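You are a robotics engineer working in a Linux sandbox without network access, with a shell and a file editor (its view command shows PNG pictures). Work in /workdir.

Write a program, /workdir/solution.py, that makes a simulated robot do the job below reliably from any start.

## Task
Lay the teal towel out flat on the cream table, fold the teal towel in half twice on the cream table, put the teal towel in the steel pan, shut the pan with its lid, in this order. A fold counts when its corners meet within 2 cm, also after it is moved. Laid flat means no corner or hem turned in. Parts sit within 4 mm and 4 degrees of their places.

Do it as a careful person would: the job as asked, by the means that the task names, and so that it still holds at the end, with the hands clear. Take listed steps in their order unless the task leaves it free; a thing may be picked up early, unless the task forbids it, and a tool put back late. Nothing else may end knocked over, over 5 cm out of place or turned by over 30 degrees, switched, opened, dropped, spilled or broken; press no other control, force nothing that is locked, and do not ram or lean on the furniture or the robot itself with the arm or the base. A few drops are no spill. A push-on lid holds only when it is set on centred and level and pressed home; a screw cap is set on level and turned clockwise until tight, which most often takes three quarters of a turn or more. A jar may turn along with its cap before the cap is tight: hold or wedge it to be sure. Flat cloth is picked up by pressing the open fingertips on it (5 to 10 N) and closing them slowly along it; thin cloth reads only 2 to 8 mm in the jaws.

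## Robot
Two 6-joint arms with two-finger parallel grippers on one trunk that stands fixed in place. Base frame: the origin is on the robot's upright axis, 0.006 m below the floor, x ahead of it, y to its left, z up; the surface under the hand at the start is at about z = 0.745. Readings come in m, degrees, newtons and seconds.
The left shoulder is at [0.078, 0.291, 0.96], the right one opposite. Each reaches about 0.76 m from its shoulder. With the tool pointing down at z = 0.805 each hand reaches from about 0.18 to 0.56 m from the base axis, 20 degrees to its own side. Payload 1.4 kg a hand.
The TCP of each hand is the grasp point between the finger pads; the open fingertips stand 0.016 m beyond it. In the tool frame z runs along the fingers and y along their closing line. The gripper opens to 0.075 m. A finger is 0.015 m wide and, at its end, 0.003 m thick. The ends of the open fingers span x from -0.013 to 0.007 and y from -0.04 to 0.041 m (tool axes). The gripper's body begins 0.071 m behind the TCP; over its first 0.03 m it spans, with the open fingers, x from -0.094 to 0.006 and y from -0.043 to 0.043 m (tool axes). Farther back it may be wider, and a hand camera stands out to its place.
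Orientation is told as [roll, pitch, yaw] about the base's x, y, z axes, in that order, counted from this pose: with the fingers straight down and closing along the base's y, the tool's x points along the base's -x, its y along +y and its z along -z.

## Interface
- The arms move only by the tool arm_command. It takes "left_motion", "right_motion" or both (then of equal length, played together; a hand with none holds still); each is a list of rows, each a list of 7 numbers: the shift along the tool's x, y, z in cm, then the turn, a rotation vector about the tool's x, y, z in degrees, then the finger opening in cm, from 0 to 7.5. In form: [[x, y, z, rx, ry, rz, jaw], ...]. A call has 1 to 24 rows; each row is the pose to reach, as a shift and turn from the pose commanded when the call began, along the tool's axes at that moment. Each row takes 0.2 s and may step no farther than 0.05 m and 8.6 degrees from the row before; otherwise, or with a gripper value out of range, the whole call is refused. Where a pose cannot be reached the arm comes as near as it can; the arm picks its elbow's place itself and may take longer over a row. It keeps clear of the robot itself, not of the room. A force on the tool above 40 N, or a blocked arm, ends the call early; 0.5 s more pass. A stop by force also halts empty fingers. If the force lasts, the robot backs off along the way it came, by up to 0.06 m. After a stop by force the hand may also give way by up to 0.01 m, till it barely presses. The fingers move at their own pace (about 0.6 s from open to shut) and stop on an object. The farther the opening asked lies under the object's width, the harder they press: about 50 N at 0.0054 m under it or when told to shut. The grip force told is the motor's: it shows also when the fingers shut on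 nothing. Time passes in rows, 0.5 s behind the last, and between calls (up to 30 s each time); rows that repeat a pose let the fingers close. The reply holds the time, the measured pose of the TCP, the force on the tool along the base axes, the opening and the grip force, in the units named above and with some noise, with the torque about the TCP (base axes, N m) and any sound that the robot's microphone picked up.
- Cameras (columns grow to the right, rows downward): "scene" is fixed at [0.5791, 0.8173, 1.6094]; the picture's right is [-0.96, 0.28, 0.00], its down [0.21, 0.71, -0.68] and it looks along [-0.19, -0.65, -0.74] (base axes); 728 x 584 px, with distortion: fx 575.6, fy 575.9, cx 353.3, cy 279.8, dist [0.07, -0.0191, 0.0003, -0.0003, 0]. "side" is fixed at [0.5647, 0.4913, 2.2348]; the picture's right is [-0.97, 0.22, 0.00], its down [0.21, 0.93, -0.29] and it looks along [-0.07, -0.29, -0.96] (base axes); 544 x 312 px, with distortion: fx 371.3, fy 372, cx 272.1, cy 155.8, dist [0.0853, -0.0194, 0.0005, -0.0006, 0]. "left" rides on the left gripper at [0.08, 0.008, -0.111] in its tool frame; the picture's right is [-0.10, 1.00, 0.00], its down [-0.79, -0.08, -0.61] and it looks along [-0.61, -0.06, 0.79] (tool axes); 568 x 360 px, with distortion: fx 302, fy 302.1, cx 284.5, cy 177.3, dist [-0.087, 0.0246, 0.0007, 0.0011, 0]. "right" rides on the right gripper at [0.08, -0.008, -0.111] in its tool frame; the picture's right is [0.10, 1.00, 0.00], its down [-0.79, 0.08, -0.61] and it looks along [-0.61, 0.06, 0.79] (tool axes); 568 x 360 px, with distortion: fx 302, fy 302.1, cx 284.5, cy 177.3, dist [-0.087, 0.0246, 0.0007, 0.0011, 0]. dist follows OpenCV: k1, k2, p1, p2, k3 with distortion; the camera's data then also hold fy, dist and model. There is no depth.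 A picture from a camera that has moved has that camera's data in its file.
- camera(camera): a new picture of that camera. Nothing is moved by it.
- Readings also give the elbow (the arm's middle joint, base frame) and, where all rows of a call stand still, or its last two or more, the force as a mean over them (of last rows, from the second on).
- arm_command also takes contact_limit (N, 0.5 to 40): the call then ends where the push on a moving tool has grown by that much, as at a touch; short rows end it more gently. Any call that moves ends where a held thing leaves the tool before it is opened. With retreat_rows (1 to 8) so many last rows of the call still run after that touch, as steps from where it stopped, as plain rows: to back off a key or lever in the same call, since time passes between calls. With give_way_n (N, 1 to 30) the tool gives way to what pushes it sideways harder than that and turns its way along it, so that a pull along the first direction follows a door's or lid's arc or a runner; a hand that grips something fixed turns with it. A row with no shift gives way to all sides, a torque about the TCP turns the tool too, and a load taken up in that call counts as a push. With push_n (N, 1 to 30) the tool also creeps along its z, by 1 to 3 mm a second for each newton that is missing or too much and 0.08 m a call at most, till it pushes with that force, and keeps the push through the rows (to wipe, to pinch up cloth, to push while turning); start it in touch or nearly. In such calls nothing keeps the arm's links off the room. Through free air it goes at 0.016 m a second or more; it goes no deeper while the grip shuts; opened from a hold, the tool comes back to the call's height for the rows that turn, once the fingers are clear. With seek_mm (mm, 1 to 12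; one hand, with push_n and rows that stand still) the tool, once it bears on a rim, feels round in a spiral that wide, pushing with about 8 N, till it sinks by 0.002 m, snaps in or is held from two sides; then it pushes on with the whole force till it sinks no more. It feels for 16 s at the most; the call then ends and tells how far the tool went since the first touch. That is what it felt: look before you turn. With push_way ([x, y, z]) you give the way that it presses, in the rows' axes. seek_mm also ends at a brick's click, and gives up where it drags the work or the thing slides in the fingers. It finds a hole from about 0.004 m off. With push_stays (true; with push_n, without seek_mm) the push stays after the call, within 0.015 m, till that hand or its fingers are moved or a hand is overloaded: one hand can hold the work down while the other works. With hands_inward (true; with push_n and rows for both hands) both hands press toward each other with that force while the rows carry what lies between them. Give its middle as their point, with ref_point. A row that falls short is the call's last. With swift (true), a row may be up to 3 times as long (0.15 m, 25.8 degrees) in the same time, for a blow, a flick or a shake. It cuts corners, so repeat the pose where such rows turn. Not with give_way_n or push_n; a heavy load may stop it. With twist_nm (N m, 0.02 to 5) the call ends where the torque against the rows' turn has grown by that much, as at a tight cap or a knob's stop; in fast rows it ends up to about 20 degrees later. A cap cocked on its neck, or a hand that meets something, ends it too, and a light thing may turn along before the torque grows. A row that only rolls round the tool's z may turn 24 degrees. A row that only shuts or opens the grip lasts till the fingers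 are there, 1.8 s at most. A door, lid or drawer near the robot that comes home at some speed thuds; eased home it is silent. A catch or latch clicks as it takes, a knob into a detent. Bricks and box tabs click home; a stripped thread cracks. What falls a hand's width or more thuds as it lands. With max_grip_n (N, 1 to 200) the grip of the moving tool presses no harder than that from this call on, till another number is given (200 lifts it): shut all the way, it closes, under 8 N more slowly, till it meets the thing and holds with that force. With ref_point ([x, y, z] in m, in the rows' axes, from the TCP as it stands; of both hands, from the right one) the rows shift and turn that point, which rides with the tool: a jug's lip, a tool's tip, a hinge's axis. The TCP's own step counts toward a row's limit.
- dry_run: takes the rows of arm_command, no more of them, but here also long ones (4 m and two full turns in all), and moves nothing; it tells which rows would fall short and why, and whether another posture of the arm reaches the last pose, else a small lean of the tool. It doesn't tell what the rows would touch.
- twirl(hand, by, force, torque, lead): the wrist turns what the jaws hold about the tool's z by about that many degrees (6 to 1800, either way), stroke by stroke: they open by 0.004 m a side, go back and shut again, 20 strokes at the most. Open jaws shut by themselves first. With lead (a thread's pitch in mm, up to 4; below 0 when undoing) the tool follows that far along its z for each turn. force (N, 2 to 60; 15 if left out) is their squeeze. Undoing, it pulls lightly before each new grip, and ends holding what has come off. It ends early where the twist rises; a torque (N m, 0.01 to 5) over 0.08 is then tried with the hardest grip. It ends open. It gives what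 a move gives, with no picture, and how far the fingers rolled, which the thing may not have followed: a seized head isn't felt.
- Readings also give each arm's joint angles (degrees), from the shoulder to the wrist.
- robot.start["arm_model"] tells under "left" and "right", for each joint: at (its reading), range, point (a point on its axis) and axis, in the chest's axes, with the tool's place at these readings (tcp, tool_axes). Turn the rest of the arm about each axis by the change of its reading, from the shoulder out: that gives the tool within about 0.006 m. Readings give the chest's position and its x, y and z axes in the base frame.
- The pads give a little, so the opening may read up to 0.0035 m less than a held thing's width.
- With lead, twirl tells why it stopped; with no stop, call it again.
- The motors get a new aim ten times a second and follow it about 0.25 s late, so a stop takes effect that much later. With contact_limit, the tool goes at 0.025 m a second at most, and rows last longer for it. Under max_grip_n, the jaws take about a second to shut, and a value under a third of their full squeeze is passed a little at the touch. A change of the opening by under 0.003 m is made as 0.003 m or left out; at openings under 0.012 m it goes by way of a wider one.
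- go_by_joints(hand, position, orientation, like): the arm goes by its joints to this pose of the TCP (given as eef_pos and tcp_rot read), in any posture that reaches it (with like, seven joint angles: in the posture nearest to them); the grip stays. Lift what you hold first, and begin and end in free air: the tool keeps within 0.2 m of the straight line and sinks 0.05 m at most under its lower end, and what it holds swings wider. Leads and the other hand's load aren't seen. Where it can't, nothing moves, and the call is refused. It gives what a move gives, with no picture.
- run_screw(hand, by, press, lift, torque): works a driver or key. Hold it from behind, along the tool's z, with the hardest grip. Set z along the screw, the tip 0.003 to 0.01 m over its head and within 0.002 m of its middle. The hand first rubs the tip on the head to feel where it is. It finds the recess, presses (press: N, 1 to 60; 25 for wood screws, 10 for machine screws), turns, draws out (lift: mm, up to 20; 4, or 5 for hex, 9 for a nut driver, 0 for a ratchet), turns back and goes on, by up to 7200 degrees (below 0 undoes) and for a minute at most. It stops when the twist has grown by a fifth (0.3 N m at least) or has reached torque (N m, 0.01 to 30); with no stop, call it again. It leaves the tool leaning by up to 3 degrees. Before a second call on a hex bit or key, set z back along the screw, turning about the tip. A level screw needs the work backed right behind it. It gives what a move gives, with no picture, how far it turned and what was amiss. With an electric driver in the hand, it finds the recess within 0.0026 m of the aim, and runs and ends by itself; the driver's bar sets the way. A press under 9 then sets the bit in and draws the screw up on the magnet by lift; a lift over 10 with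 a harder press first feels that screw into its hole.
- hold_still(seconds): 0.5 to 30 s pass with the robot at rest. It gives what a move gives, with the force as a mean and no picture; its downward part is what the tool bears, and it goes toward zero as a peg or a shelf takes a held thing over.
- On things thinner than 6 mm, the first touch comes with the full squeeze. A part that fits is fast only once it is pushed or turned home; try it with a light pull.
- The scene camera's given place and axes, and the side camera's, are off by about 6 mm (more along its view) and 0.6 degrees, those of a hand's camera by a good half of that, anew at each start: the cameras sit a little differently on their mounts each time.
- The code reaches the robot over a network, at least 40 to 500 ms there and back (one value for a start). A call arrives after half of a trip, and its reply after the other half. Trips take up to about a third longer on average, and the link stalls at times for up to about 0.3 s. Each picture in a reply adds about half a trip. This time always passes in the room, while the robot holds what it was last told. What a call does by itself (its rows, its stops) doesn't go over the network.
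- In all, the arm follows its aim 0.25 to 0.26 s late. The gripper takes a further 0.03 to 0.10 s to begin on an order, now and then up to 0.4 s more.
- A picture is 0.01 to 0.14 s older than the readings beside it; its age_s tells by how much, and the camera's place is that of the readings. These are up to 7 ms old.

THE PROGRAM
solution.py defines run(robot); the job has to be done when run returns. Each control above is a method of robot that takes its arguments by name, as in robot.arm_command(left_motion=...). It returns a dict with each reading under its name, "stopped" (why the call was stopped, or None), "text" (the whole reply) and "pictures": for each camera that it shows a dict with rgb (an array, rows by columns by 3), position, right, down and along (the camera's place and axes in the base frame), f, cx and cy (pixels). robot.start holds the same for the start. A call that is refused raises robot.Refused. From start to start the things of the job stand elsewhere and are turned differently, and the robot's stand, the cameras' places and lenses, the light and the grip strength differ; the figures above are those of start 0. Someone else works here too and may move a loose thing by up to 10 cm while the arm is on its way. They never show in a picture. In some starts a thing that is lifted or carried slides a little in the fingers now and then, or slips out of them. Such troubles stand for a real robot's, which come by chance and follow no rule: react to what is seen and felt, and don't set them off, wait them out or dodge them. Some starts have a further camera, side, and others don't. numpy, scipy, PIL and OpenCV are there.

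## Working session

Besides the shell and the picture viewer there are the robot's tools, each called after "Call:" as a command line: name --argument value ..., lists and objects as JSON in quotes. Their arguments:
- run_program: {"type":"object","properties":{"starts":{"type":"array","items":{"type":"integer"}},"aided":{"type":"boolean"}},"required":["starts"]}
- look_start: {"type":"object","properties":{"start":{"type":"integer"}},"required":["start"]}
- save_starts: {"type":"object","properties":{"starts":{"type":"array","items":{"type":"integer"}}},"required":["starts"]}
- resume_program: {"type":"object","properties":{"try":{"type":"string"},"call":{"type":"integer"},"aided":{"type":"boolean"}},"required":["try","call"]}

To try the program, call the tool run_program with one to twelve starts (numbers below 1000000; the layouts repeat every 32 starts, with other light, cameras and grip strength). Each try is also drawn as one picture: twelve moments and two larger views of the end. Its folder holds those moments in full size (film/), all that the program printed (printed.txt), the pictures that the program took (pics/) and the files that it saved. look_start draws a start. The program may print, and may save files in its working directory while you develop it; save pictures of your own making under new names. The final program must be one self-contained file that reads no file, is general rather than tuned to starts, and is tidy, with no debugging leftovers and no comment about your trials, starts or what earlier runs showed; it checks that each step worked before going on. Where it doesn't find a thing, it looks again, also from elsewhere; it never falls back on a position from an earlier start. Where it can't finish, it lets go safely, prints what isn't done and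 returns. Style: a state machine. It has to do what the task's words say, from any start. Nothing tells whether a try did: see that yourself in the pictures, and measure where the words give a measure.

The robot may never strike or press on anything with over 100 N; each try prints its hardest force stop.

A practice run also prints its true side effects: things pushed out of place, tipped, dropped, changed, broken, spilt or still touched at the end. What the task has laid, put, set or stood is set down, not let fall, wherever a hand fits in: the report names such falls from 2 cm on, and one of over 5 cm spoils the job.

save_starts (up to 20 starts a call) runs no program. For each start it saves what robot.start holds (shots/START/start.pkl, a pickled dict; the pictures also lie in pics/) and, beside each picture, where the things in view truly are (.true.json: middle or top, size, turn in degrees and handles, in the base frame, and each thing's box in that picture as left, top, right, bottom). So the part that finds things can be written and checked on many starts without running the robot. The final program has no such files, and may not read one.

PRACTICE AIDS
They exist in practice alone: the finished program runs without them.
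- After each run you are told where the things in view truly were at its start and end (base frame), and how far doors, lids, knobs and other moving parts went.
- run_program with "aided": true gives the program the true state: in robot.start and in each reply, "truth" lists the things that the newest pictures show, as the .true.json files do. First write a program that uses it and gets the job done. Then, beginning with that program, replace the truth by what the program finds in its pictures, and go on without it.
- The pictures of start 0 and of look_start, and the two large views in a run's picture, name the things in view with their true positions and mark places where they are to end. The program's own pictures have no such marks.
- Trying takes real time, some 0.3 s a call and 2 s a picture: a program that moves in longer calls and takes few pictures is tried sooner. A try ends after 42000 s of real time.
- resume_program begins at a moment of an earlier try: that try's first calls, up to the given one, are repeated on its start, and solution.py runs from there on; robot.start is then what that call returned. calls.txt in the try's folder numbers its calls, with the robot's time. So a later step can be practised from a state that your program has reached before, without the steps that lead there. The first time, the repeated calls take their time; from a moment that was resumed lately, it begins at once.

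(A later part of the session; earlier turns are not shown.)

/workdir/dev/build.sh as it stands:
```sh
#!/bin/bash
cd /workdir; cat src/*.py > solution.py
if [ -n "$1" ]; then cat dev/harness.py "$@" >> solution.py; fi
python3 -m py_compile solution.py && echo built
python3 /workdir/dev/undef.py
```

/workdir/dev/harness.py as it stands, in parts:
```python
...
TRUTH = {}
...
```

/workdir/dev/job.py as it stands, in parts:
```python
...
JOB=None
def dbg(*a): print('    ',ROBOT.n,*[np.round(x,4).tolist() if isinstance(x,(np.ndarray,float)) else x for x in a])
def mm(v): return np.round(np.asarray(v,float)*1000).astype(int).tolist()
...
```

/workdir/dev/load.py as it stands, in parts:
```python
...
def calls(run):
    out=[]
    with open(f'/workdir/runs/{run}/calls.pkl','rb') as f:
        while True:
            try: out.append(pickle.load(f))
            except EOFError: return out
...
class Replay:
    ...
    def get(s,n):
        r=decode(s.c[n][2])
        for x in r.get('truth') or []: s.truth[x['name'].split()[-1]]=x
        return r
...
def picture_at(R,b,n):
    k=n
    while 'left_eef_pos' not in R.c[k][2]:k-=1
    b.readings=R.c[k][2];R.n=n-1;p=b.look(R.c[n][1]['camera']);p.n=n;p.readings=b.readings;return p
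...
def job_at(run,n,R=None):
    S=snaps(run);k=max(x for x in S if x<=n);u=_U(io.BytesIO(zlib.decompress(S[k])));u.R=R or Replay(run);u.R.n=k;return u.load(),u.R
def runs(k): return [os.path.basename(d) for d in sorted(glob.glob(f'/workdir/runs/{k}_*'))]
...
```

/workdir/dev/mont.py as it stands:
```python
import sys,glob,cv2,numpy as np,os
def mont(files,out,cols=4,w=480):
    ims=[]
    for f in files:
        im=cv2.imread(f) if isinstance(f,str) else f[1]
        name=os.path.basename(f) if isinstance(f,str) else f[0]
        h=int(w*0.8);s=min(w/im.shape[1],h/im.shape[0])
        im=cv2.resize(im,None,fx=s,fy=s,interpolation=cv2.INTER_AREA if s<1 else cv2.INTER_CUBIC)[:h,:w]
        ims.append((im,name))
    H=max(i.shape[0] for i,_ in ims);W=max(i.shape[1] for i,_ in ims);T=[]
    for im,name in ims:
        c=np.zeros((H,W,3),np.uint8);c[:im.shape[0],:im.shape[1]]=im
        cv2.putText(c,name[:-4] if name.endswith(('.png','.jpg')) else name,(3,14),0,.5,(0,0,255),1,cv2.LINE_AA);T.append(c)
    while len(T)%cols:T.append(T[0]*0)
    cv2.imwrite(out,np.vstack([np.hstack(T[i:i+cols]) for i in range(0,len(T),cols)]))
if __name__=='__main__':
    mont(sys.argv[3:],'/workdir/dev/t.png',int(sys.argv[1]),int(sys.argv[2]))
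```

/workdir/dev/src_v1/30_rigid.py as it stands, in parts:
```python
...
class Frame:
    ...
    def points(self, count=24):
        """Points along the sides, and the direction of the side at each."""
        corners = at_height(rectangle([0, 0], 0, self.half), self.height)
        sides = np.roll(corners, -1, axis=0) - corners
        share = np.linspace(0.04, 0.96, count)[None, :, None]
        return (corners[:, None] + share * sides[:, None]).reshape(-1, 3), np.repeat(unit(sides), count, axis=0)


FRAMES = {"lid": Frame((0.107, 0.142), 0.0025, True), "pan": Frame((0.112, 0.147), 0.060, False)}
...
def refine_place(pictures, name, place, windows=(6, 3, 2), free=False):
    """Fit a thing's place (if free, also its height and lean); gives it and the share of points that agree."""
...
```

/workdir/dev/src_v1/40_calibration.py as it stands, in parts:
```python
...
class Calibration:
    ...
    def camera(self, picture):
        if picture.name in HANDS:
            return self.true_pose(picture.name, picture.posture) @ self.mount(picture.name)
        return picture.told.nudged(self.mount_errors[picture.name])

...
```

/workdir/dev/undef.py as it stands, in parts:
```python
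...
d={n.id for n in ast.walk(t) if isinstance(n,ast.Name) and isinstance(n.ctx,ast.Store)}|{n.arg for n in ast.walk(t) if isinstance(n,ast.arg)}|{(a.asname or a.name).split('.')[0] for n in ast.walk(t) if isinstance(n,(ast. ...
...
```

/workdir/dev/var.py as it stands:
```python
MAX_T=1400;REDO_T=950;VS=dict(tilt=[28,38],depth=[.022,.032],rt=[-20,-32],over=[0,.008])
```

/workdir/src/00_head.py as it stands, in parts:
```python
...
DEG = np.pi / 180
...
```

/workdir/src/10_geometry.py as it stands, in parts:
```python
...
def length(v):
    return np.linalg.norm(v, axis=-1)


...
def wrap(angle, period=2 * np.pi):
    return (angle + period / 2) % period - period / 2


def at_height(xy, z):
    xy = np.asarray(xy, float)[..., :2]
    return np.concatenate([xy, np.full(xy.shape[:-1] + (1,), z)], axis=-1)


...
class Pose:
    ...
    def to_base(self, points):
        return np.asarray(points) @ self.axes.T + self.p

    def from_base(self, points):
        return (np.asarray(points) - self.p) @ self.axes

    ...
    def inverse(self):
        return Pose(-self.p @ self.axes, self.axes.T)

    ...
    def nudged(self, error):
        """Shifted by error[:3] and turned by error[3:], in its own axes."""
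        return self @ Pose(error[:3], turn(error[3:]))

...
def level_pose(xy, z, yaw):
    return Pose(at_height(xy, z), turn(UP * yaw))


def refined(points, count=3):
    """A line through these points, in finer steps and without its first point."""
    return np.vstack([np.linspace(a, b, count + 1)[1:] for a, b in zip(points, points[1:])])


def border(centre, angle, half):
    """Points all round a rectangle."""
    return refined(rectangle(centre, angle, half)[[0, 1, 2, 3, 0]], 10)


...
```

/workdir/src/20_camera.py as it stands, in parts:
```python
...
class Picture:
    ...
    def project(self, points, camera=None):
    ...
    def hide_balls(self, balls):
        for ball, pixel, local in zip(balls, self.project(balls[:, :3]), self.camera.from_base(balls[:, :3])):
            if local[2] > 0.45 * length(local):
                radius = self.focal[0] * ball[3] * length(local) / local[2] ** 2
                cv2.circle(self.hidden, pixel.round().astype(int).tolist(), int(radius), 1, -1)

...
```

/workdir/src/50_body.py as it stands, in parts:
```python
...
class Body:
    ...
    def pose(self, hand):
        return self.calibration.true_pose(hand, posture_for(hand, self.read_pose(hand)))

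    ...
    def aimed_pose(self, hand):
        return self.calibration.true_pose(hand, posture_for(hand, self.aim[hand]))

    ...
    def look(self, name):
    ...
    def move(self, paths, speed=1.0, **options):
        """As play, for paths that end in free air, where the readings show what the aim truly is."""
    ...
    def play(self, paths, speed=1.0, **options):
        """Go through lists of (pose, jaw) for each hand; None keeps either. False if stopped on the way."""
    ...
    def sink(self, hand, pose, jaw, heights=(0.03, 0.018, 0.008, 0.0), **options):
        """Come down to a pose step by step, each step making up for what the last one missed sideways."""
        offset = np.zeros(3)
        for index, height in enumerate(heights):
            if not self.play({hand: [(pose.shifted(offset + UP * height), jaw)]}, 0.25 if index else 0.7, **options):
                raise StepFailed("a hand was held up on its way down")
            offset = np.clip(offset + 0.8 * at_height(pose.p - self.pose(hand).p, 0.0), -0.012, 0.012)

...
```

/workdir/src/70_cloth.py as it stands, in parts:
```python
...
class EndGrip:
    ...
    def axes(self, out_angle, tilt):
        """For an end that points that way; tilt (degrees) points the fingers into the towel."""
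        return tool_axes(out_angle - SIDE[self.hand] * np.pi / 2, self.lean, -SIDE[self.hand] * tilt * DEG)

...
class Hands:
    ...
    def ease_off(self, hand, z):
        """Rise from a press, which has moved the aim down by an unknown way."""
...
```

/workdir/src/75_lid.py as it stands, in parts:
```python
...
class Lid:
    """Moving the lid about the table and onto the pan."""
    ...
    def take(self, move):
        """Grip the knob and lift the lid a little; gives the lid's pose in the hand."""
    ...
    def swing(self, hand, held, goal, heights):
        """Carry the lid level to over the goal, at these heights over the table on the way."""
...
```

View /workdir/dev/t.png

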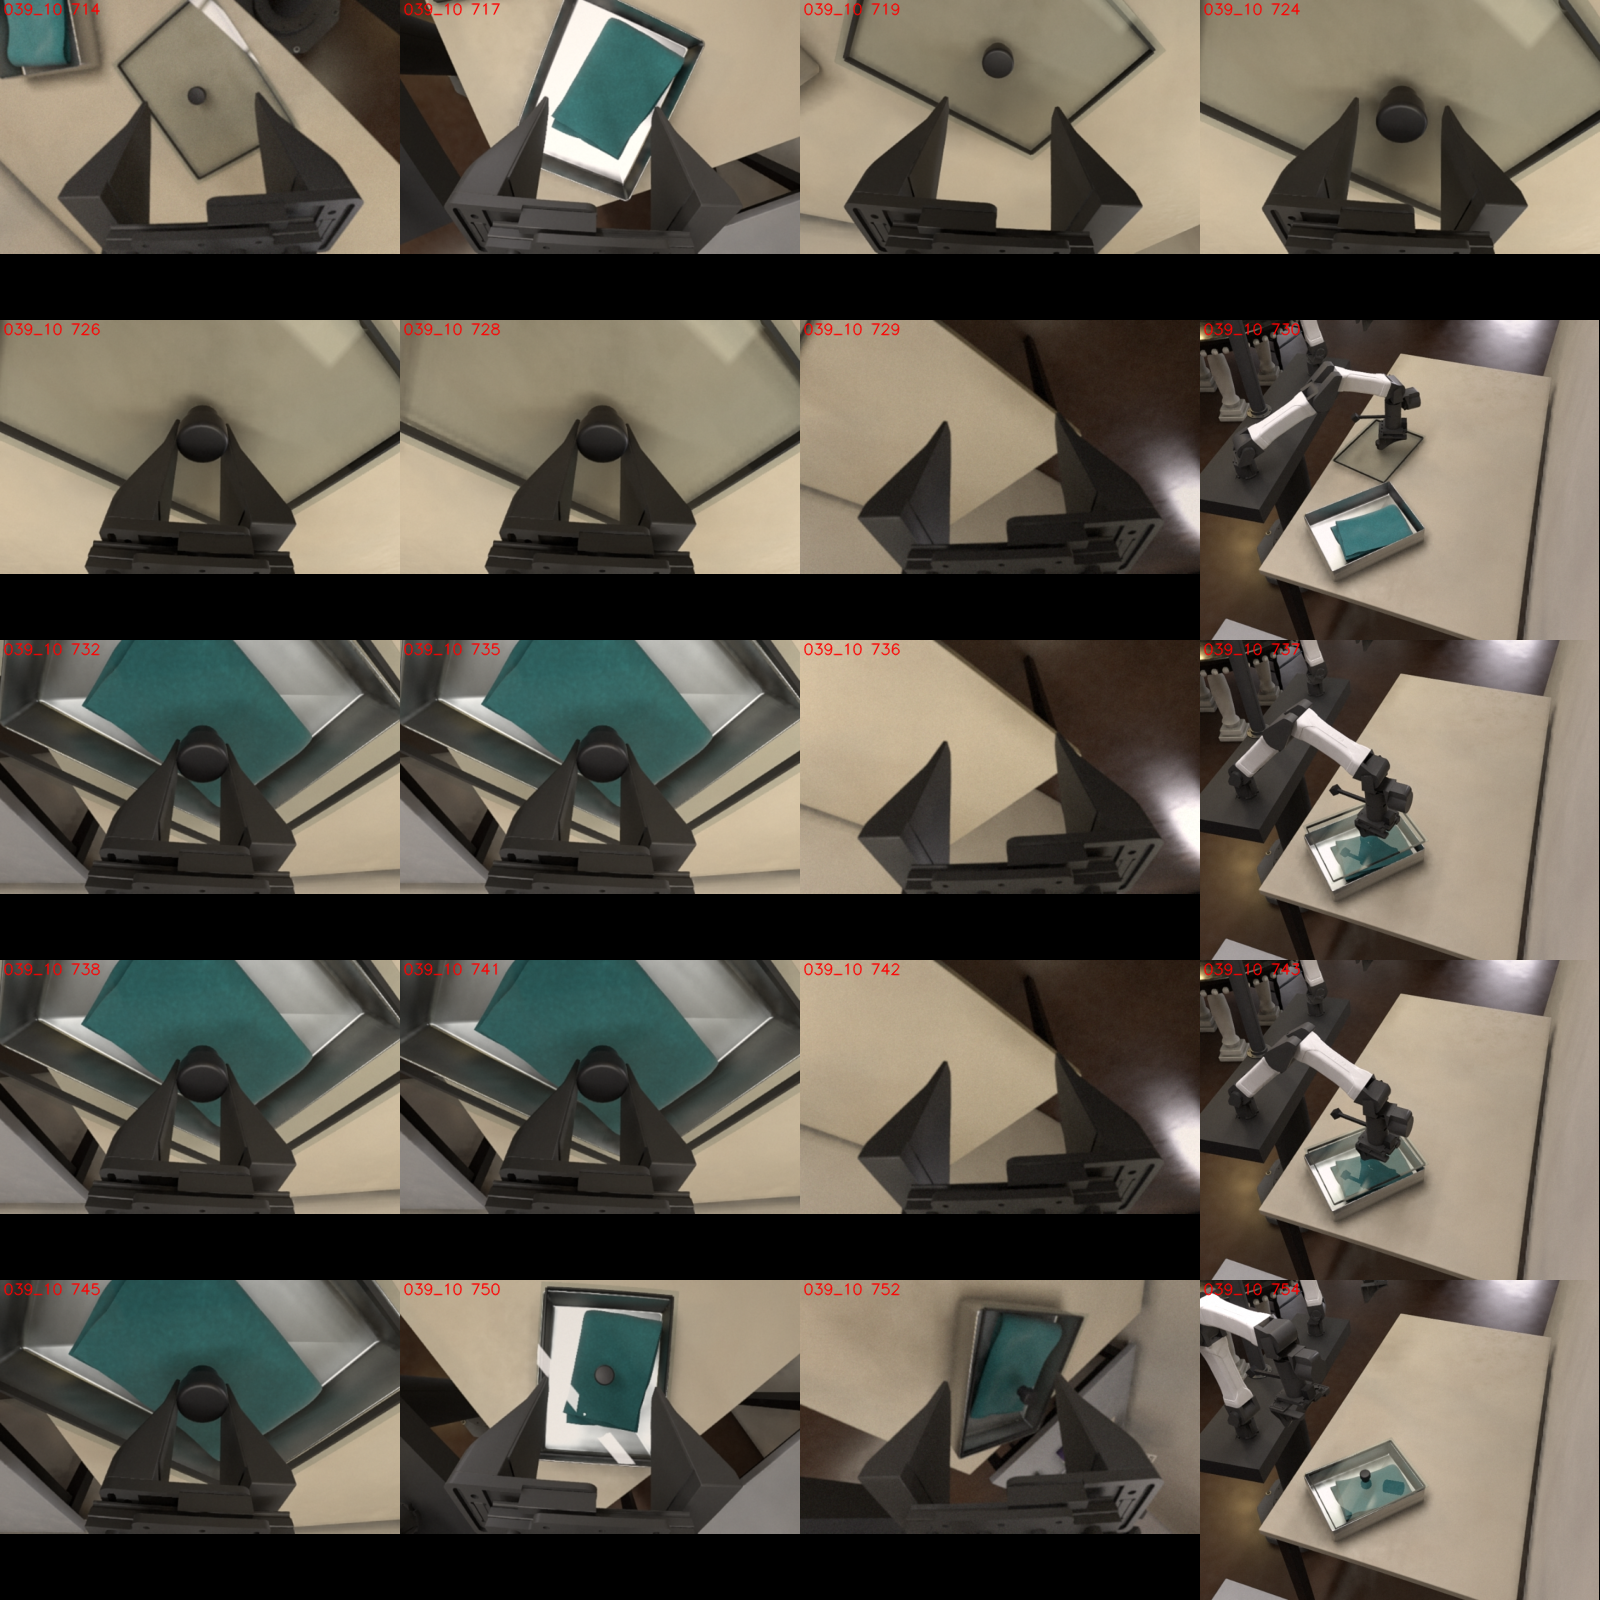

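```bash
cd /workdir && for s in 5 10; do sed -n '/SHUT_PAN/,$p' runs/039_start$s/log.txt | cut -c1-150; done; cat dev/snap.sh
cat > dev/exp_l.py <<'E'

import random as _rnd
def rel():
    ROBOT.camera(camera='right');L,P=TRUTH['lid'],TRUTH['pan'];d=np.array(L['centre'])-P['centre'];u=JOB.goal.axes
    return f"{mm(d@u)} {wrap(L['yaw']-P['yaw'],180):.0f} t{L['tilt']}"
def shut(self, move):
    body, scene, hand = self.body, self.scene, move.hand
    held = self.take(move);JOB.goal=move.goal
    self.swing(hand, held, move.goal, [0.085] * 10)
    R=_rnd.Random(SEED)
    for trial in range(TRIALS):
        ROBOT.camera(camera='scene');P=TRUTH['pan'];L=TRUTH['lid']
        goal=level_pose(P['centre'],move.goal.p[2],move.goal.yaw+wrap(P['yaw']*DEG-move.goal.yaw,np.pi));p0=np.array(P['centre'])
        off=np.array([R.uniform(-1,1)*.006,R.uniform(-1,1)*.006,0,0,0,R.uniform(-1,1)*2*DEG]);goal=goal.nudged(off)
        body.sink(hand, goal @ held.inverse(), None, (0.025,0.012,0.002))
        V={k:v[trial%len(v)] for k,v in VS.items()}
        push=dict(push_n=V['f'],push_way=(-body.aimed_pose(hand).axes[2]).tolist())
        body.play({hand:[(None,None)]*3},**push)
        def me(): return mm(goal.from_base((body.pose(hand)@held).p))
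        out=[rel()+f' z{me()[2]}']
        start=body.aimed_pose(hand)@held
        for part in PATTERN[V['p']]:
            body.play({hand:[(start.nudged(np.array([x/1000,y/1000,0,0,0,w*DEG]))@held.inverse(),None) for x,y,w in part]},V['s'],**push)
            out.append(rel()+f' z{me()[2]}')
        dbg(V,' > '.join(out),'pan',mm(TRUTH['pan']['centre']-p0),body.readings[hand+'_wrist_force'])
        self.hands.ease_off(hand,body.pose(hand).p[2]+.028)
    raise SystemError
Lid.shut=shut
def circ(r,n=8,w=2,k=1): return [(r*np.cos(a),r*np.sin(a),w*np.sin(k*a)) for a in np.arange(n+1)/n*2*np.pi]
PATTERN={'circ':[circ(12,w=0),circ(9,w=2,k=2),circ(5,w=0)+[(0,0,0)]],
 'cross':[[(12,0,0),(-12,0,0),(0,0,0)],[(0,12,0),(0,-12,0),(0,0,0)],[(0,0,3),(0,0,-3),(0,0,0)],circ(6,w=0)+[(0,0,0)]]}
E
echo "MAX_T=2500;STOP_AT=('recover',);SEED=1;TRIALS=12;VS=dict(f=[3],p=['circ','cross'],s=[.1])" > dev/var.py; dev/snap.sh 039_10 714; dev/build.sh dev/var.py dev/snap.py dev/job.py dev/exp_l.py
```

```text
653 t1318 SHUT_PAN 
     656 locate right True 0.80 moved 0 pan err [-3, -4, 1] -0.3
     659 locate right True 0.90 moved 1 lid err [-2, 2, 1] -0.1
     668 in_hand lid err [-3, 1, 4] -0.0 tilt 1.9/1 share 1.00 z 12 guess lid err [-2, 2, 2] 0.0
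     672 in_hand lid err [-5, -2, 4] -0.6 tilt 1.0/2 share 0.97 z 84 guess lid err [-3, -2, 5] -0.1
     677 over lid err [-5, -4, -26] -0.3 tilt 0.0/2 share 0.00 z 55 guess lid err [-5, -4, 4] -0.3
     678 in_hand lid err [-3, -3, 4] 0.3 tilt 1.1/2 share 0.94 z 86 guess lid err [-5, -4, 4] -0.3
     683 over lid err [-3, -5, -12] 0.7 tilt 0.0/2 share 0.00 z 55 guess lid err [-3, -4, 4] 0.6
     685 on lid err [-2, -4, 0] -0.3 tilt 0.0/2 share 0.00 z 55 guess lid err [-2, -4, 4] -0.3
688 t1368 CHECK_LID 
     694 LID [-1, 0, 42] 0.0 tilt 0 GAP 13 [[-1, 5, 6], [-5, 2, 11], [-1, -5, 19], [7, -2, 26]] at [297, -451]
real 2950 cpu 36
714 t1160 SHUT_PAN 
     717 locate right True 0.57 moved 1 pan err [1, -1, -2] 0.2
     719 locate right True 0.65 moved 6 lid err [5, -4, -2] -0.2
     728 in_hand lid err [-1, -7, 5] 0.5 tilt 1.5/1 share 0.83 z 12 guess lid err [4, -6, -2] -0.2
     732 in_hand lid err [-3, -6, 1] 0.5 tilt 0.2/1 share 0.77 z 88 guess lid err [-1, -6, 2] 0.8
     737 over lid err [-3, -6, -31] 1.2 tilt 0.0/1 share 0.00 z 55 guess lid err [-2, -6, 2] 0.6
     738 in_hand lid err [-4, -7, 2] 0.9 tilt 0.7/1 share 0.77 z 88 guess lid err [-2, -6, 2] 0.6
     743 over lid err [-4, -6, -17] 1.2 tilt 0.0/0 share 0.00 z 55 guess lid err [-3, -6, 2] 1.1
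     745 on lid err [-4, -6, -7] 1.2 tilt 0.0/0 share 0.00 z 55 guess lid err [-3, -6, 1] 1.1
748 t1194 CHECK_LID 
     754 LID [6, 4, 46] 0.0 tilt 2 GAP 10 [[1, -1, 9], [-4, 2, 18], [2, -6, 24], [1, 3, 29]] at [430, -479]
real 2657 cpu 34
#!/bin/bash
# snap.sh RUN CALL : embed the job's state at that call
python3 - "$@" <<'P' > /workdir/dev/snap.py
import sys,pickle
f=open('/workdir/runs/%s/snaps.pkl'%sys.argv[1].replace('_','_start'),'rb');got=None
while True:
    try:n,b=pickle.load(f)
    except EOFError:break
    if n==int(sys.argv[2]):got=b
assert got
print('SNAP=',repr(got))
P
built
undefined set() set() unused {'on_level'}
```

Call:
resume_program --try "039_start10" --call 714 --aided true

```text
start 10: the program ran to its end; ended at 1388 s after 184 calls; force stops 0; side effects: towel lid is still touched; picture: runs/040_start10/film.png
truly, at the start (base frame, m): teal towel middle [0.51, 0.039, 0.767], its own corners [[0.606, 0.085, 0.748], [0.495, -0.044, 0.747], [0.572, -0.012, 0.768], [0.417, 0.159, 0.747]], 25% lying open; cream table top [0.615, 0.056, 0.744], turned -96.0 degrees; steel pan top [0.453, -0.368, 0.748], turned -48.0 degrees; steel pan middle [0.453, -0.368, 0.774], turned -48.0 degrees; clear pan lid middle [0.645, 0.416, 0.764], turned -63.0 degrees
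truly, at the end (base frame, m): teal towel middle [0.479, -0.369, 0.76], its own corners [[0.43, -0.479, 0.751], [0.43, -0.475, 0.771], [0.431, -0.484, 0.766], [0.425, -0.476, 0.76]], 26% lying open; cream table top [0.615, 0.056, 0.744], turned -96.0 degrees; steel pan top [0.452, -0.367, 0.748], turned -48.0 degrees; steel pan middle [0.452, -0.367, 0.774], turned -48.0 degrees; clear pan lid middle [0.456, -0.358, 0.844], turned -48.0 degrees
        ~~~~~~~~~~~~~~~~~~~~~~~~~~~~~~~~~~~~~~^^
  File "solution.py", line 2067, in go
    try: nxt=fn(self)
             ~~^^^^^^
  File "solution.py", line 1947, in shut_pan
    self.lid.shut(move)
    ~~~~~~~~~~~~~^^^^^^
  File "solution.py", line 2120, in shut
    raise SystemError
SystemError
```

```bash
cd /workdir && d=$(ls -d runs/* | tail -1); echo $d; head -40 $d/log.txt | cut -c1-260
```

```text
runs/040_start10
1 t1161 SHUT_PAN 
     4 locate right True 0.56 moved 1 pan err [2, -1, -2] 0.3
     6 locate right True 0.63 moved 6 lid err [4, -4, -2] -0.1
     15 in_hand lid err [-1, -10, 5] 1.0 tilt 1.6/1 share 0.83 z 14 guess lid err [3, -5, 0] -0.2
     28 {'f': 3, 'p': 'circ', 's': 0.1} [1, -5, 49] 0 t1 z6 > [1, -1, 42] 0 t0 z-1 > [1, -1, 42] 0 t0 z-1 > [0, -1, 42] 0 t0 z-1 pan [0, 0, 0] [-8.3, 2.8, 2.6]
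     43 {'f': 3, 'p': 'cross', 's': 0.1} [1, -8, 48] -1 t1 z5 > [-1, -10, 46] 0 t2 z3 > [1, -14, 46] 0 t2 z3 > [1, -13, 46] 0 t2 z3 > [1, -11, 46] 0 t2 z3 pan [0, 1, 0] [-2.2, 0.7, 1.4]
     56 {'f': 3, 'p': 'circ', 's': 0.1} [7, -4, 49] -2 t1 z7 > [1, -1, 42] 0 t0 z-1 > [1, -1, 42] -1 t0 z-1 > [1, -1, 42] -1 t0 z-1 pan [0, 0, 0] [-4.8, 0.6, 1.0]
     71 {'f': 3, 'p': 'cross', 's': 0.1} [-1, -4, 49] 0 t1 z6 > [0, -4, 46] 0 t2 z3 > [-1, -1, 42] 0 t0 z-1 > [0, 0, 42] 0 t0 z-1 > [0, 0, 42] 0 t0 z-1 pan [0, 0, 0] [-4.8, 1.0, 2.5]
     84 {'f': 3, 'p': 'circ', 's': 0.1} [6, -12, 50] 0 t0 z7 > [0, -19, 46] 0 t2 z3 > [1, -18, 46] 0 t2 z3 > [2, -18, 46] 0 t2 z3 pan [-1, 0, 0] [-2.2, 0.4, 2.9]
     99 {'f': 3, 'p': 'cross', 's': 0.1} [6, -12, 49] 3 t1 z6 > [6, -12, 49] 3 t2 z6 > [6, -15, 49] 3 t2 z6 > [7, -13, 49] 3 t2 z6 > [6, -12, 49] 3 t2 z6 pan [0, 0, 0] [-7.5, 1.7, 2.9]
     112 {'f': 3, 'p': 'circ', 's': 0.1} [8, -14, 50] -1 t2 z7 > [9, -14, 50] 0 t1 z7 > [6, -14, 50] -2 t1 z7 > [6, -13, 50] -1 t2 z7 pan [0, 0, 0] [-7.4, 0.9, 2.2]
     127 {'f': 3, 'p': 'cross', 's': 0.1} [5, -2, 50] 1 t2 z7 > [0, 0, 43] 0 t0 z0 > [0, -1, 42] 0 t0 z-1 > [1, -1, 42] 0 t0 z-1 > [-1, -1, 42] 0 t0 z-1 pan [0, 0, 0] [-2.9, 0.7, 1.5]
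     140 {'f': 3, 'p': 'circ', 's': 0.1} [-1, -7, 48] -1 t1 z5 > [1, -13, 46] 0 t2 z3 > [1, -11, 46] -1 t2 z3 > [0, -11, 46] 0 t2 z3 pan [0, 0, 0] [-3.9, 0.0, 2.1]
     155 {'f': 3, 'p': 'cross', 's': 0.1} [-1, -6, 50] 2 t0 z7 > [2, -7, 48] 1 t2 z5 > [0, -10, 46] 1 t2 z3 > [0, -10, 46] 1 t2 z3 > [0, -10, 46] 1 t2 z3 pan [0, 0, 0] [-5.7, 0.5, 1.6]
     168 {'f': 3, 'p': 'circ', 's': 0.1} [0, -11, 47] 0 t1 z4 > [1, -13, 46] 0 t2 z3 > [1, -12, 46] 0 t2 z3 > [1, -11, 46] 0 t2 z3 pan [0, 0, 0] [-3.3, 0.6, 1.4]
     183 {'f': 3, 'p': 'cross', 's': 0.1} [4, -9, 50] 0 t1 z7 > [-1, -10, 46] 0 t2 z3 > [1, -13, 46] 0 t2 z3 > [1, -13, 46] 0 t2 z3 > [1, -11, 46] 0 t2 z3 pan [0, 0, 0] [-3.6, 0.3, 1.5]
Traceback (most recent call last):
  File "solution.py", line 2013, in go
    ROBOT = Logged(robot); fn(ROBOT)
                           ~~^^^^^^^
  File "solution.py", line 2093, in run
    JOB.run()
    ~~~~~~~^^
  File "solution.py", line 1622, in run
    self.state = getattr(self, self.state.name.lower())()
                 ~~~~~~~~~~~~~~~~~~~~~~~~~~~~~~~~~~~~~~^^
  File "solution.py", line 2067, in go
    try: nxt=fn(self)
             ~~^^^^^^
  File "solution.py", line 1947, in shut_pan
    self.lid.shut(move)
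    ~~~~~~~~~~~~~^^^^^^
  File "solution.py", line 2120, in shut
    raise SystemError
SystemError
real 293 cpu 4
```

```bash
cd /workdir && cat > dev/exp_l.py <<'E'

import random as _rnd
def rel():
    ROBOT.camera(camera='right');L,P=TRUTH['lid'],TRUTH['pan'];d=np.array(L['centre'])-P['centre'];u=JOB.goal.axes
    return f"{mm(d@u)} {wrap(L['yaw']-P['yaw'],180):.0f} t{L['tilt']}"
def shut(self, move):
    body, scene, hand = self.body, self.scene, move.hand
    held = self.take(move);JOB.goal=move.goal
    self.swing(hand, held, move.goal, [0.085] * 10)
    R=_rnd.Random(SEED)
    def rest(goal):
        body.sink(hand, goal @ held.inverse(), None, (0.02,0.012,0.004))
        push=dict(push_n=3,push_way=(-body.aimed_pose(hand).axes[2]).tolist())
        body.play({hand:[(None,None)]*3},**push);return push
    def z(): return f' z{1000*((body.pose(hand)@held).p[2]-move.goal.p[2]):.1f}'
    for trial in range(TRIALS):
        V={k:v[trial%len(v)] for k,v in VS.items()}
        off=np.array([R.uniform(-1,1)*.006,R.uniform(-1,1)*.006,0,0,0,R.uniform(-1,1)*2*DEG]);goal=move.goal.nudged(off)
        rest(goal.nudged(np.r_[np.zeros(5),V['tw']*DEG]))
        picture,pose=body.look(hand),body.pose(hand)
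        lid,s1=refine_place([picture],'lid',pose@held,(8,4,3),free=True)
        pan,s2=refine_place([picture],'pan',lid.nudged(np.r_[0,0,-.062,0,0,-V['tw']*DEG]),(14,8,4,3))
        seat=pan.nudged(np.r_[0,0,.062,0,0,0])
        out=[rel()+z()+f' seen {mm((lid.p-seat.p)@move.goal.axes)[:2]} {wrap(lid.yaw-seat.yaw)/DEG:.1f} {s1:.2f} {s2:.2f}']
        ROBOT.camera(camera='scene')
        goal=seat@lid.inverse()@pose@held;goal=level_pose(goal.p,move.goal.p[2],goal.yaw)
        self.hands.ease_off(hand,body.pose(hand).p[2]+.015)
        push=rest(goal);out.append(rel()+z())
        start=body.aimed_pose(hand)@held
        body.play({hand:[(start.nudged(np.array([x/1000,y/1000,0,0,0,w*DEG]))@held.inverse(),None) for x,y,w in circ(8,w=1.5,k=2)+[(0,0,0)]]},.1,**push)
        out.append(rel()+z())
        dbg(V,' > '.join(out))
        self.hands.ease_off(hand,body.pose(hand).p[2]+.028)
    raise SystemExit
Lid.shut=shut
def circ(r,n=8,w=2,k=1): return [(r*np.cos(a),r*np.sin(a),w*np.sin(k*a)) for a in np.arange(n+1)/n*2*np.pi]
E
sed -i 's/raise SystemExit/raise StepFailed("end")/' dev/exp_l.py
echo "MAX_T=2500;STOP_AT=('recover',);SEED=1;TRIALS=12;VS=dict(tw=[8,-8,12])" > dev/var.py; dev/build.sh dev/var.py dev/snap.py dev/job.py dev/exp_l.py
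```

```text
built
undefined set() set() unused {'on_level'}
```

Call:
resume_program --try "039_start10" --call 714 --aided true

```text
start 10: the program ran to its end; ended at 1368 s after 208 calls; force stops 0; side effects: towel lid is still touched; picture: runs/041_start10/film.png
truly, at the start (base frame, m): teal towel middle [0.51, 0.039, 0.767], its own corners [[0.606, 0.085, 0.748], [0.495, -0.044, 0.747], [0.572, -0.012, 0.768], [0.417, 0.159, 0.747]], 25% lying open; cream table top [0.615, 0.056, 0.744], turned -96.0 degrees; steel pan top [0.453, -0.368, 0.748], turned -48.0 degrees; steel pan middle [0.453, -0.368, 0.774], turned -48.0 degrees; clear pan lid middle [0.645, 0.416, 0.764], turned -63.0 degrees
truly, at the end (base frame, m): teal towel middle [0.479, -0.37, 0.76], its own corners [[0.43, -0.481, 0.751], [0.43, -0.476, 0.771], [0.431, -0.485, 0.766], [0.426, -0.478, 0.76]], 26% lying open; cream table top [0.615, 0.056, 0.744], turned -96.0 degrees; steel pan top [0.453, -0.368, 0.748], turned -48.0 degrees; steel pan middle [0.453, -0.368, 0.774], turned -48.0 degrees; clear pan lid middle [0.45, -0.367, 0.84], turned -49.0 degrees
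```

```bash
cd /workdir && d=$(ls -d runs/* | tail -1); echo $d; head -18 $d/log.txt | cut -c1-260
```

```text
runs/041_start10
1 t1161 SHUT_PAN 
     4 locate right True 0.62 moved 1 pan err [2, -1, -2] 0.4
     6 locate right True 0.63 moved 6 lid err [5, -4, -2] -0.2
     15 in_hand lid err [-2, -6, 6] -0.4 tilt 0.6/0 share 0.83 z 20 guess lid err [4, -6, 0] -0.3
     31 {'tw': 8} [-5, 0, 50] 9 t0 z7.6 seen [-2, 9] 2.5 0.83 0.63 > [-3, -8, 50] 6 t0 z8.0 > [-1, -11, 50] 6 t0 z7.1
     47 {'tw': -8} [-3, -2, 50] -7 t0 z7.7 seen [4, 11] -4.6 0.83 0.39 > [-9, -13, 51] -3 t0 z8.4 > [-6, -16, 49] -3 t2 z6.3
     63 {'tw': 12} [1, 1, 50] 11 t0 z7.5 seen [1, -1] 12.0 0.83 0.70 > [-1, 1, 49] -1 t0 z6.8 > [0, 0, 42] -1 t0 z-1.2
     79 {'tw': 8} [-8, -1, 50] 9 t0 z7.4 seen [-2, 9] 2.3 0.83 0.63 > [-7, -12, 50] 6 t0 z7.8 > [-4, -14, 50] 6 t0 z7.1
     95 {'tw': -8} [2, -11, 50] -7 t0 z7.6 seen [3, 1] -6.9 0.87 0.43 > [-1, -11, 49] 0 t0 z6.9 > [1, -15, 46] 0 t2 z3.5
     111 {'tw': 12} [1, -6, 50] 15 t0 z7.2 seen [0, -8] 15.5 0.80 0.62 > [1, 1, 50] 0 t0 z7.3 > [0, 0, 42] -1 t0 z-1.0
     127 {'tw': 8} [2, -10, 50] 7 t0 z7.3 seen [1, -2] 8.4 0.90 0.53 > [0, -12, 49] 0 t0 z7.5 > [0, -12, 46] -1 t2 z3.3
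     143 {'tw': -8} [-1, 3, 50] -6 t0 z7.3 seen [5, 11] -4.3 0.83 0.35 > [-7, -7, 51] -2 t0 z8.0 > [-5, -10, 49] -3 t2 z6.2
     159 {'tw': 12} [-3, -4, 50] 12 t0 z7.3 seen [-3, -3] 12.6 0.80 0.53 > [0, -1, 49] 0 t0 z7.2 > [-1, -1, 42] -1 t0 z-1.2
     175 {'tw': 8} [-5, -4, 50] 10 t0 z6.9 seen [-1, 9] 2.5 0.73 0.60 > [-4, -14, 50] 7 t0 z7.4 > [-4, -16, 50] 7 t0 z7.1
     191 {'tw': -8} [-4, -7, 50] -6 t0 z7.3 seen [1, 3] -6.6 0.83 0.34 > [-5, -10, 51] 0 t0 z8.2 > [-4, -11, 50] 0 t1 z7.3
     207 {'tw': 12} [0, -5, 50] 12 t0 z7.3 seen [-1, -5] 13.7 0.80 0.58 > [-1, -2, 49] -1 t0 z6.5 > [0, 0, 42] -1 t0 z-0.8
   FAILED at 208 shut:2127 < shut_pan:1947
SHUT_PAN: end
```

```bash
cd /workdir && cat > dev/t23.py <<'E'
exec(open('/workdir/dev/load.py').read())
run=sys.argv[1];job,R=job_at(run,1);b=job.body;ims=[]
ns=[n for n in range(len(R.c)-3) if [R.c[k][1].get('camera') for k in (n,n+1,n+2)]==['right','right','scene']]
rg=np.random.default_rng(0)
for i,n in enumerate(ns):
    p=picture_at(R,b,n);R.get(n+2);L,P=R.truth['lid'],R.truth['pan']
    tl=level_pose(L['centre'],L['centre'][2]-.02,L['yaw']*DEG);tp=level_pose(P['centre'],P['centre'][2]-.03,tl.yaw+wrap(P['yaw']*DEG-tl.yaw,np.pi))
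    lid,s1=refine_place([p],'lid',tl,(14,8,4,3),free=True)
    ring=lid.to_base(at_height(border((0,0),0,FRAMES['lid'].half),.004));p.hide_balls(np.c_[refined(ring,10),np.full(390,.006)])
    out=[]
    for k in range(5):
        e=rg.uniform(-1,1,6)*[.01,.01,0,0,0,.04]
        pan,s2=refine_place([p],'pan',(lid@tl.inverse()@tp).nudged(e),(20,12,6,3))
        d=(lid@tl.inverse()@tp).inverse()@pan;out.append(f'{np.round(d.p[:2]*1000)} {d.yaw/DEG:.1f} {s2:.2f}')
    print(n,round(wrap(tl.yaw-tp.yaw)/DEG),' | '.join(out))
    im=p.rgb.copy();im[p.hidden>0]//=np.uint8([1,2,2])
    for q in p.project(pan.to_base(FRAMES['pan'].points()[0])): cv2.circle(im,q.round().astype(int).tolist(),1,(255,255,0),-1)
    if i<3: ims.append((str(n),im[...,::-1].copy()))
mont(ims,'/workdir/dev/t.png',3,568)
E
python3 dev/t23.py 041_start10
```

```text
21 9 [2. 5.] 6.4 0.60 | [4. 5.] 5.4 0.43 | [4. 5.] 5.5 0.43 | [2. 5.] 6.4 0.60 | [2. 5.] 6.4 0.60
37 -7 [ 7. -4.] -4.1 0.50 | [ 4. 11.] -2.2 0.33 | [3. 7.] -1.2 0.43 | [ 5. 11.] -2.3 0.39 | [9. 9.] -5.2 0.57
53 11 [-1.  3.] 6.5 0.50 | [-1.  3.] 6.5 0.50 | [-1.  3.] 6.5 0.50 | [6. 1.] 3.6 0.33 | [-1.  3.] 6.6 0.50
69 9 [4. 7.] 6.7 0.60 | [-2. -2.] -1.3 0.37 | [4. 7.] 6.7 0.60 | [-3. -1.] -0.5 0.50 | [4. 7.] 6.7 0.60
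85 -7 [-0.  6.] -1.1 0.50 | [3. 5.] -4.3 0.47 | [3. 4.] -4.9 0.50 | [3. 5.] -4.3 0.47 | [-2. 11.] 0.2 0.52
101 15 [-7. -1.] 2.2 0.50 | [10.  4.] 4.1 0.37 | [-3. -4.] -2.2 0.58 | [10.  4.] 4.6 0.30 | [9. 4.] 4.1 0.37
117 7 [-1.  4.] -2.6 0.47 | [-2.  5.] -2.1 0.37 | [-3.  4.] -0.1 0.33 | [12.  3.] -4.2 0.39 | [-4.  6.] -0.7 0.37
133 -6 [5. 4.] -3.2 0.57 | [6. 3.] -4.5 0.70 | [5. 4.] -3.2 0.57 | [5. 3.] -3.3 0.57 | [5. 4.] -3.2 0.57
149 12 [-2. -2.] -1.3 0.47 | [-2. -2.] -1.2 0.47 | [19. -1.] -0.2 0.35 | [-2. -2.] -1.4 0.43 | [-2. -2.] -1.3 0.50
165 10 [3. 9.] 6.6 0.47 | [3. 9.] 6.6 0.47 | [-4.  9.] 10.0 0.83 | [-1. -1.] -1.8 0.40 | [-4. -0.] 0.1 0.47
181 -6 [2. 1.] -1.6 0.50 | [2. 1.] -1.6 0.47 | [2. 1.] -1.6 0.47 | [2. 1.] -1.6 0.47 | [2. 1.] -1.6 0.47
197 12 [1. 0.] -0.0 0.33 | [-1. -3.] -2.6 0.45 | [ 1. -0.] 0.1 0.33 | [1. 9.] 7.4 0.33 | [-1. -4.] -2.7 0.52
```

View /workdir/dev/t.png

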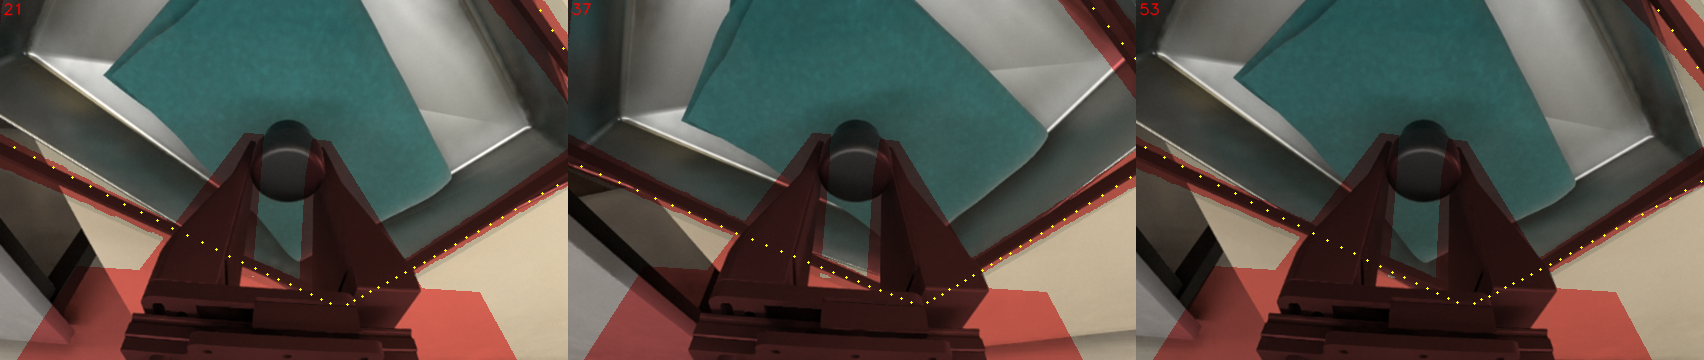

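```bash
cd /workdir && sed -i 's/^    out=\[\]$/    out=[];del p.clear_grey/; s/np.full(390,.006)/np.full(390,.003)/' dev/t23.py && python3 dev/t23.py 041_start10; cat > dev/t24.py <<'E'
exec(open('/workdir/dev/load.py').read())
run=sys.argv[1];job,R=job_at(run,1);b=job.body;ims=[]
ns=[n for n in range(len(R.c)-3) if [R.c[k][1].get('camera') for k in (n,n+1,n+2)]==['right','right','scene']]
rg=np.random.default_rng(0)
for i,n in enumerate(ns):
    p=picture_at(R,b,n+2);L,P=R.truth['lid'],R.truth['pan']
    tl=level_pose(L['centre'],L['centre'][2]-.02,L['yaw']*DEG);tp=level_pose(P['centre'],P['centre'][2]-.03,tl.yaw+wrap(P['yaw']*DEG-tl.yaw,np.pi))
    pan,s1=refine_place([p],'pan',level_pose(tp.p,job.scene.table_z,tp.yaw),(3,2));t=pan@tp.inverse()@tl
    out=[]
    for k in range(4):
        e=rg.uniform(-1,1,6)*[.01,.01,0,0,0,.04]
        lid,s2=refine_place([p],'lid',t.nudged(e),(6,4,3,2))
        d=t.inverse()@lid;out.append(f'{np.round(d.p[:2]*1000)} {d.yaw/DEG:.1f} {s2:.2f}')
    print(n,round(wrap(tl.yaw-tp.yaw)/DEG),np.round((pan.p-tp.p)*1000),' | '.join(out))
    c=p.project(tp.p).astype(int)
    if i<3: ims.append((str(n),p.rgb[c[1]-90:c[1]+70,c[0]-110:c[0]+110,::-1].copy()))
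mont(ims,'/workdir/dev/t.png',3,500)
E
python3 dev/t24.py 041_start10
```

```text
21 9 [-8. 15.] 2.9 0.37 | [-20.  14.] 8.3 0.52 | [-6. 16.] 1.1 0.37 | [-20.  14.] 8.4 0.48 | [-19.  14.] 8.3 0.48
37 -7 [4. 5.] 12.2 0.23 | [4. 4.] 12.0 0.23 | [5. 5.] 13.5 0.17 | [4. 4.] 11.8 0.27 | [2. 4.] 11.0 0.23
53 11 [-1.  5.] -2.9 0.47 | [-2.  7.] -2.2 0.40 | [-1.  5.] -2.9 0.47 | [-1.  5.] -2.9 0.47 | [-1.  5.] -2.9 0.47
69 9 [-15.  16.] 6.7 0.52 | [-15.  16.] 6.7 0.55 | [-15.  16.] 6.7 0.55 | [-15.  16.] 6.5 0.52 | [-18.  16.] 10.0 0.53
85 -7 [12. -7.] -2.8 0.43 | [14. -6.] -2.5 0.50 | [13. -6.] -2.5 0.50 | [13. -6.] -2.5 0.53 | [5. 1.] 6.1 0.20
101 15 [-24.  18.] 14.9 0.47 | [-1.  9.] -2.7 0.30 | [-2. 10.] -2.3 0.40 | [-1.  7.] -2.7 0.33 | [-1. 10.] -2.7 0.30
117 7 [-2. -5.] -2.7 0.43 | [-0. 22.] -2.8 0.40 | [-2. -5.] -2.7 0.43 | [11. 15.] -6.8 0.23 | [-0. 21.] -2.8 0.37
133 -6 [15. 14.] -3.7 0.41 | [21. 12.] -5.7 0.46 | [16. 14.] -2.2 0.39 | [16. 15.] -0.8 0.25 | [16. 15.] -1.4 0.34
149 12 [-1. 15.] -1.9 0.37 | [-1. 14.] -1.8 0.33 | [10.  6.] -9.1 0.10 | [-1. 14.] -1.8 0.33 | [-1. 15.] -1.8 0.37
165 10 [-18.  19.] 8.9 0.55 | [-17.  19.] 8.4 0.48 | [-19.  19.] 9.2 0.55 | [-1. 14.] -1.7 0.30 | [-18.  19.] 8.4 0.48
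181 -6 [ 4. -5.] 7.7 0.27 | [ 8. -2.] 18.7 0.20 | [ 6. -5.] 6.1 0.30 | [10. -8.] 2.6 0.40 | [ 4. -5.] 7.5 0.27
197 12 [-1. 10.] -2.7 0.37 | [-1. 13.] -2.8 0.40 | [-1. 13.] -2.8 0.43 | [-1. 13.] -2.7 0.43 | [-1. 10.] -2.7 0.37
21 9 [ 3. -4. -2.] [-1. -0.] -0.1 0.62 | [-1. -0.] -0.1 0.62 | [-1. -0.] -0.1 0.62 | [-1. -0.] -0.1 0.62
37 -7 [-0. -1. -2.] [1. 0.] 0.9 0.42 | [1. 0.] 0.9 0.42 | [1. 0.] 0.9 0.42 | [1. 0.] 0.9 0.42
53 11 [ 3. -4. -2.] [-3.  0.] 0.2 0.72 | [-3.  0.] 0.2 0.72 | [-3.  0.] 0.2 0.72 | [-3.  0.] 0.2 0.72
69 9 [ 2. -4. -2.] [-1. -0.] -0.3 0.63 | [-1. -0.] -0.3 0.63 | [-1. -0.] -0.4 0.62 | [-1. -0.] -0.3 0.62
85 -7 [ 2. -3. -2.] [-2. -1.] 0.0 0.67 | [-2. -1.] 0.0 0.67 | [-2. -1.] 0.0 0.67 | [-2. -1.] 0.0 0.67
101 15 [ 2. -4. -2.] [-2.  1.] 0.4 0.72 | [-2.  1.] 0.4 0.72 | [-2.  1.] 0.4 0.72 | [-2.  1.] 0.4 0.72
117 7 [ 2. -4. -2.] [-2.  1.] 0.6 0.70 | [-2.  1.] 0.6 0.70 | [-2.  1.] 0.6 0.70 | [-2.  1.] 0.6 0.70
133 -6 [-0. -1. -2.] [ 2. -1.] 0.8 0.35 | [-10.   2.] 7.2 0.31 | [ 2. -1.] 0.8 0.35 | [ 2. 13.] 0.9 0.25
149 12 [ 2. -4. -2.] [-2.  0.] 0.3 0.63 | [-2.  0.] 0.3 0.63 | [-2.  0.] 0.3 0.63 | [-2.  0.] 0.3 0.63
165 10 [ 2. -4. -2.] [-2.  1.] 0.6 0.68 | [-2.  1.] 0.6 0.68 | [-2.  1.] 0.6 0.68 | [-2.  1.] 0.6 0.68
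181 -6 [-0. -0. -2.] [ 1. -0.] 0.5 0.52 | [ 1. -0.] 0.5 0.52 | [ 1. -0.] 0.5 0.52 | [ 1. -0.] 0.5 0.52
197 12 [ 2. -4. -2.] [-2.  1.] 0.9 0.68 | [-2.  1.] 0.9 0.68 | [-2.  1.] 0.9 0.68 | [-2.  1.] 0.9 0.68
```

View /workdir/dev/t.png

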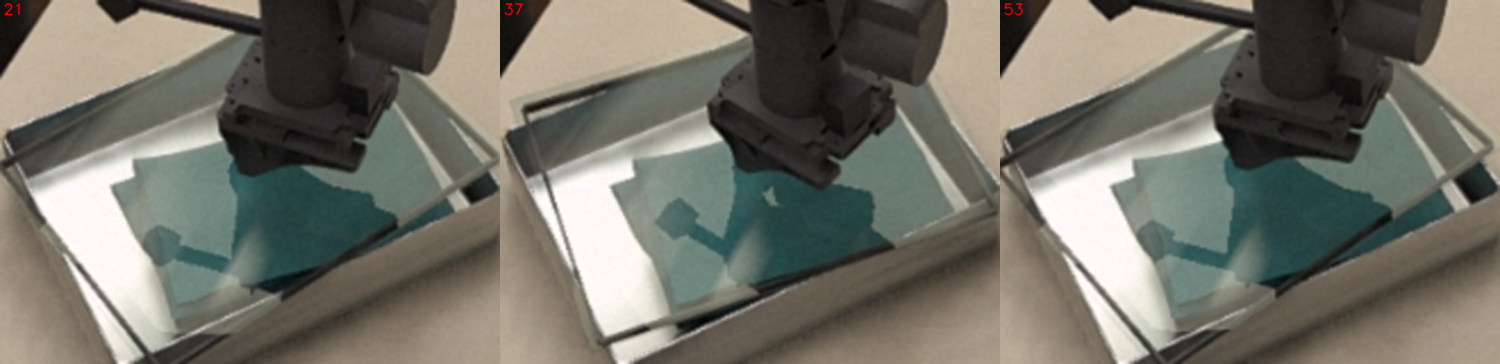

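```bash
cd /workdir && grep -HE 'locate .* moved ([2-9][0-9]|[0-9]{3}) ' runs/03[6-9]*/log.txt | cut -c6-130 | head; echo; grep -HE 'locate .* False' runs/03[6-9]*/log.txt | cut -c6-130 | awk 'NR%6==0' | head -8; echo; grep -hE 'locate (left|right) True' runs/039*/log.txt | awk '{print $5,$8,$10 $11 $12}' | tr '\n' ';' | cut -c1-1800; python3 - <<'E'
exec(open('/workdir/dev/load.py').read())
for run in runs('036')+runs('039'):
    C=calls(run);last={};o=[]
    for n,(nm,kw,r) in enumerate(C):
        for x in r.get('truth') or []:
            if x['name']=='steel pan' and 'centre' in x:
                c=np.array(x['centre'])
                if 'p' in last and length(c-last['p'])>.004:o.append((n,np.round(c-last['p'],3).tolist()))
                last['p']=c
    if o:print(run,o[:5])
E
```

```text
037_start31/log.txt:     34 locate scene True 0.73 moved 47 pan err [-4, 0, 1] -0.3
037_start31/log.txt:     386 locate scene True 0.86 moved 48 pan err [-3, 0, 1] -0.3


0.75 lid [-2,1,1];0.89 lid [7,-2,-2];0.55 pan [0,-3,-2];0.65 pan [2,0,-2];0.96 lid [2,4,-2];0.86 lid [1,1,-2];0.80 lid [-2,-4,-2];0.57 pan [1,-1,-2];0.65 lid [5,-4,-2];0.97 lid [-2,2,0];0.82 pan [0,-2,0];0.89 pan [1,1,0];0.95 lid [-4,1,0];0.98 lid [-2,3,0];0.90 lid [-3,1,0];0.95 lid [3,2,1];1.00 lid [-4,0,-2];0.95 lid [-3,2,2];0.72 pan [-3,-2,2];0.68 pan [-3,-2,2];0.91 lid [1,4,2];0.95 lid [-3,3,2];0.71 pan [-3,-2,2];1.00 lid [1,1,0];1.00 lid [-2,6,-1];0.93 lid [-2,0,1];0.96 lid [0,0,1];0.89 pan [-5,-3,1];0.75 pan [-2,-4,1];0.95 lid [-1,2,1];0.94 lid [-1,3,1];0.94 lid [-1,1,1];0.80 pan [-3,-4,1];0.90 lid [-2,2,1];0.96 lid [-1,2,1];
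036_start0 [(268, [0.003, -0.003, 0.0])]
036_start12 [(431, [0.002, -0.004, 0.0])]
```

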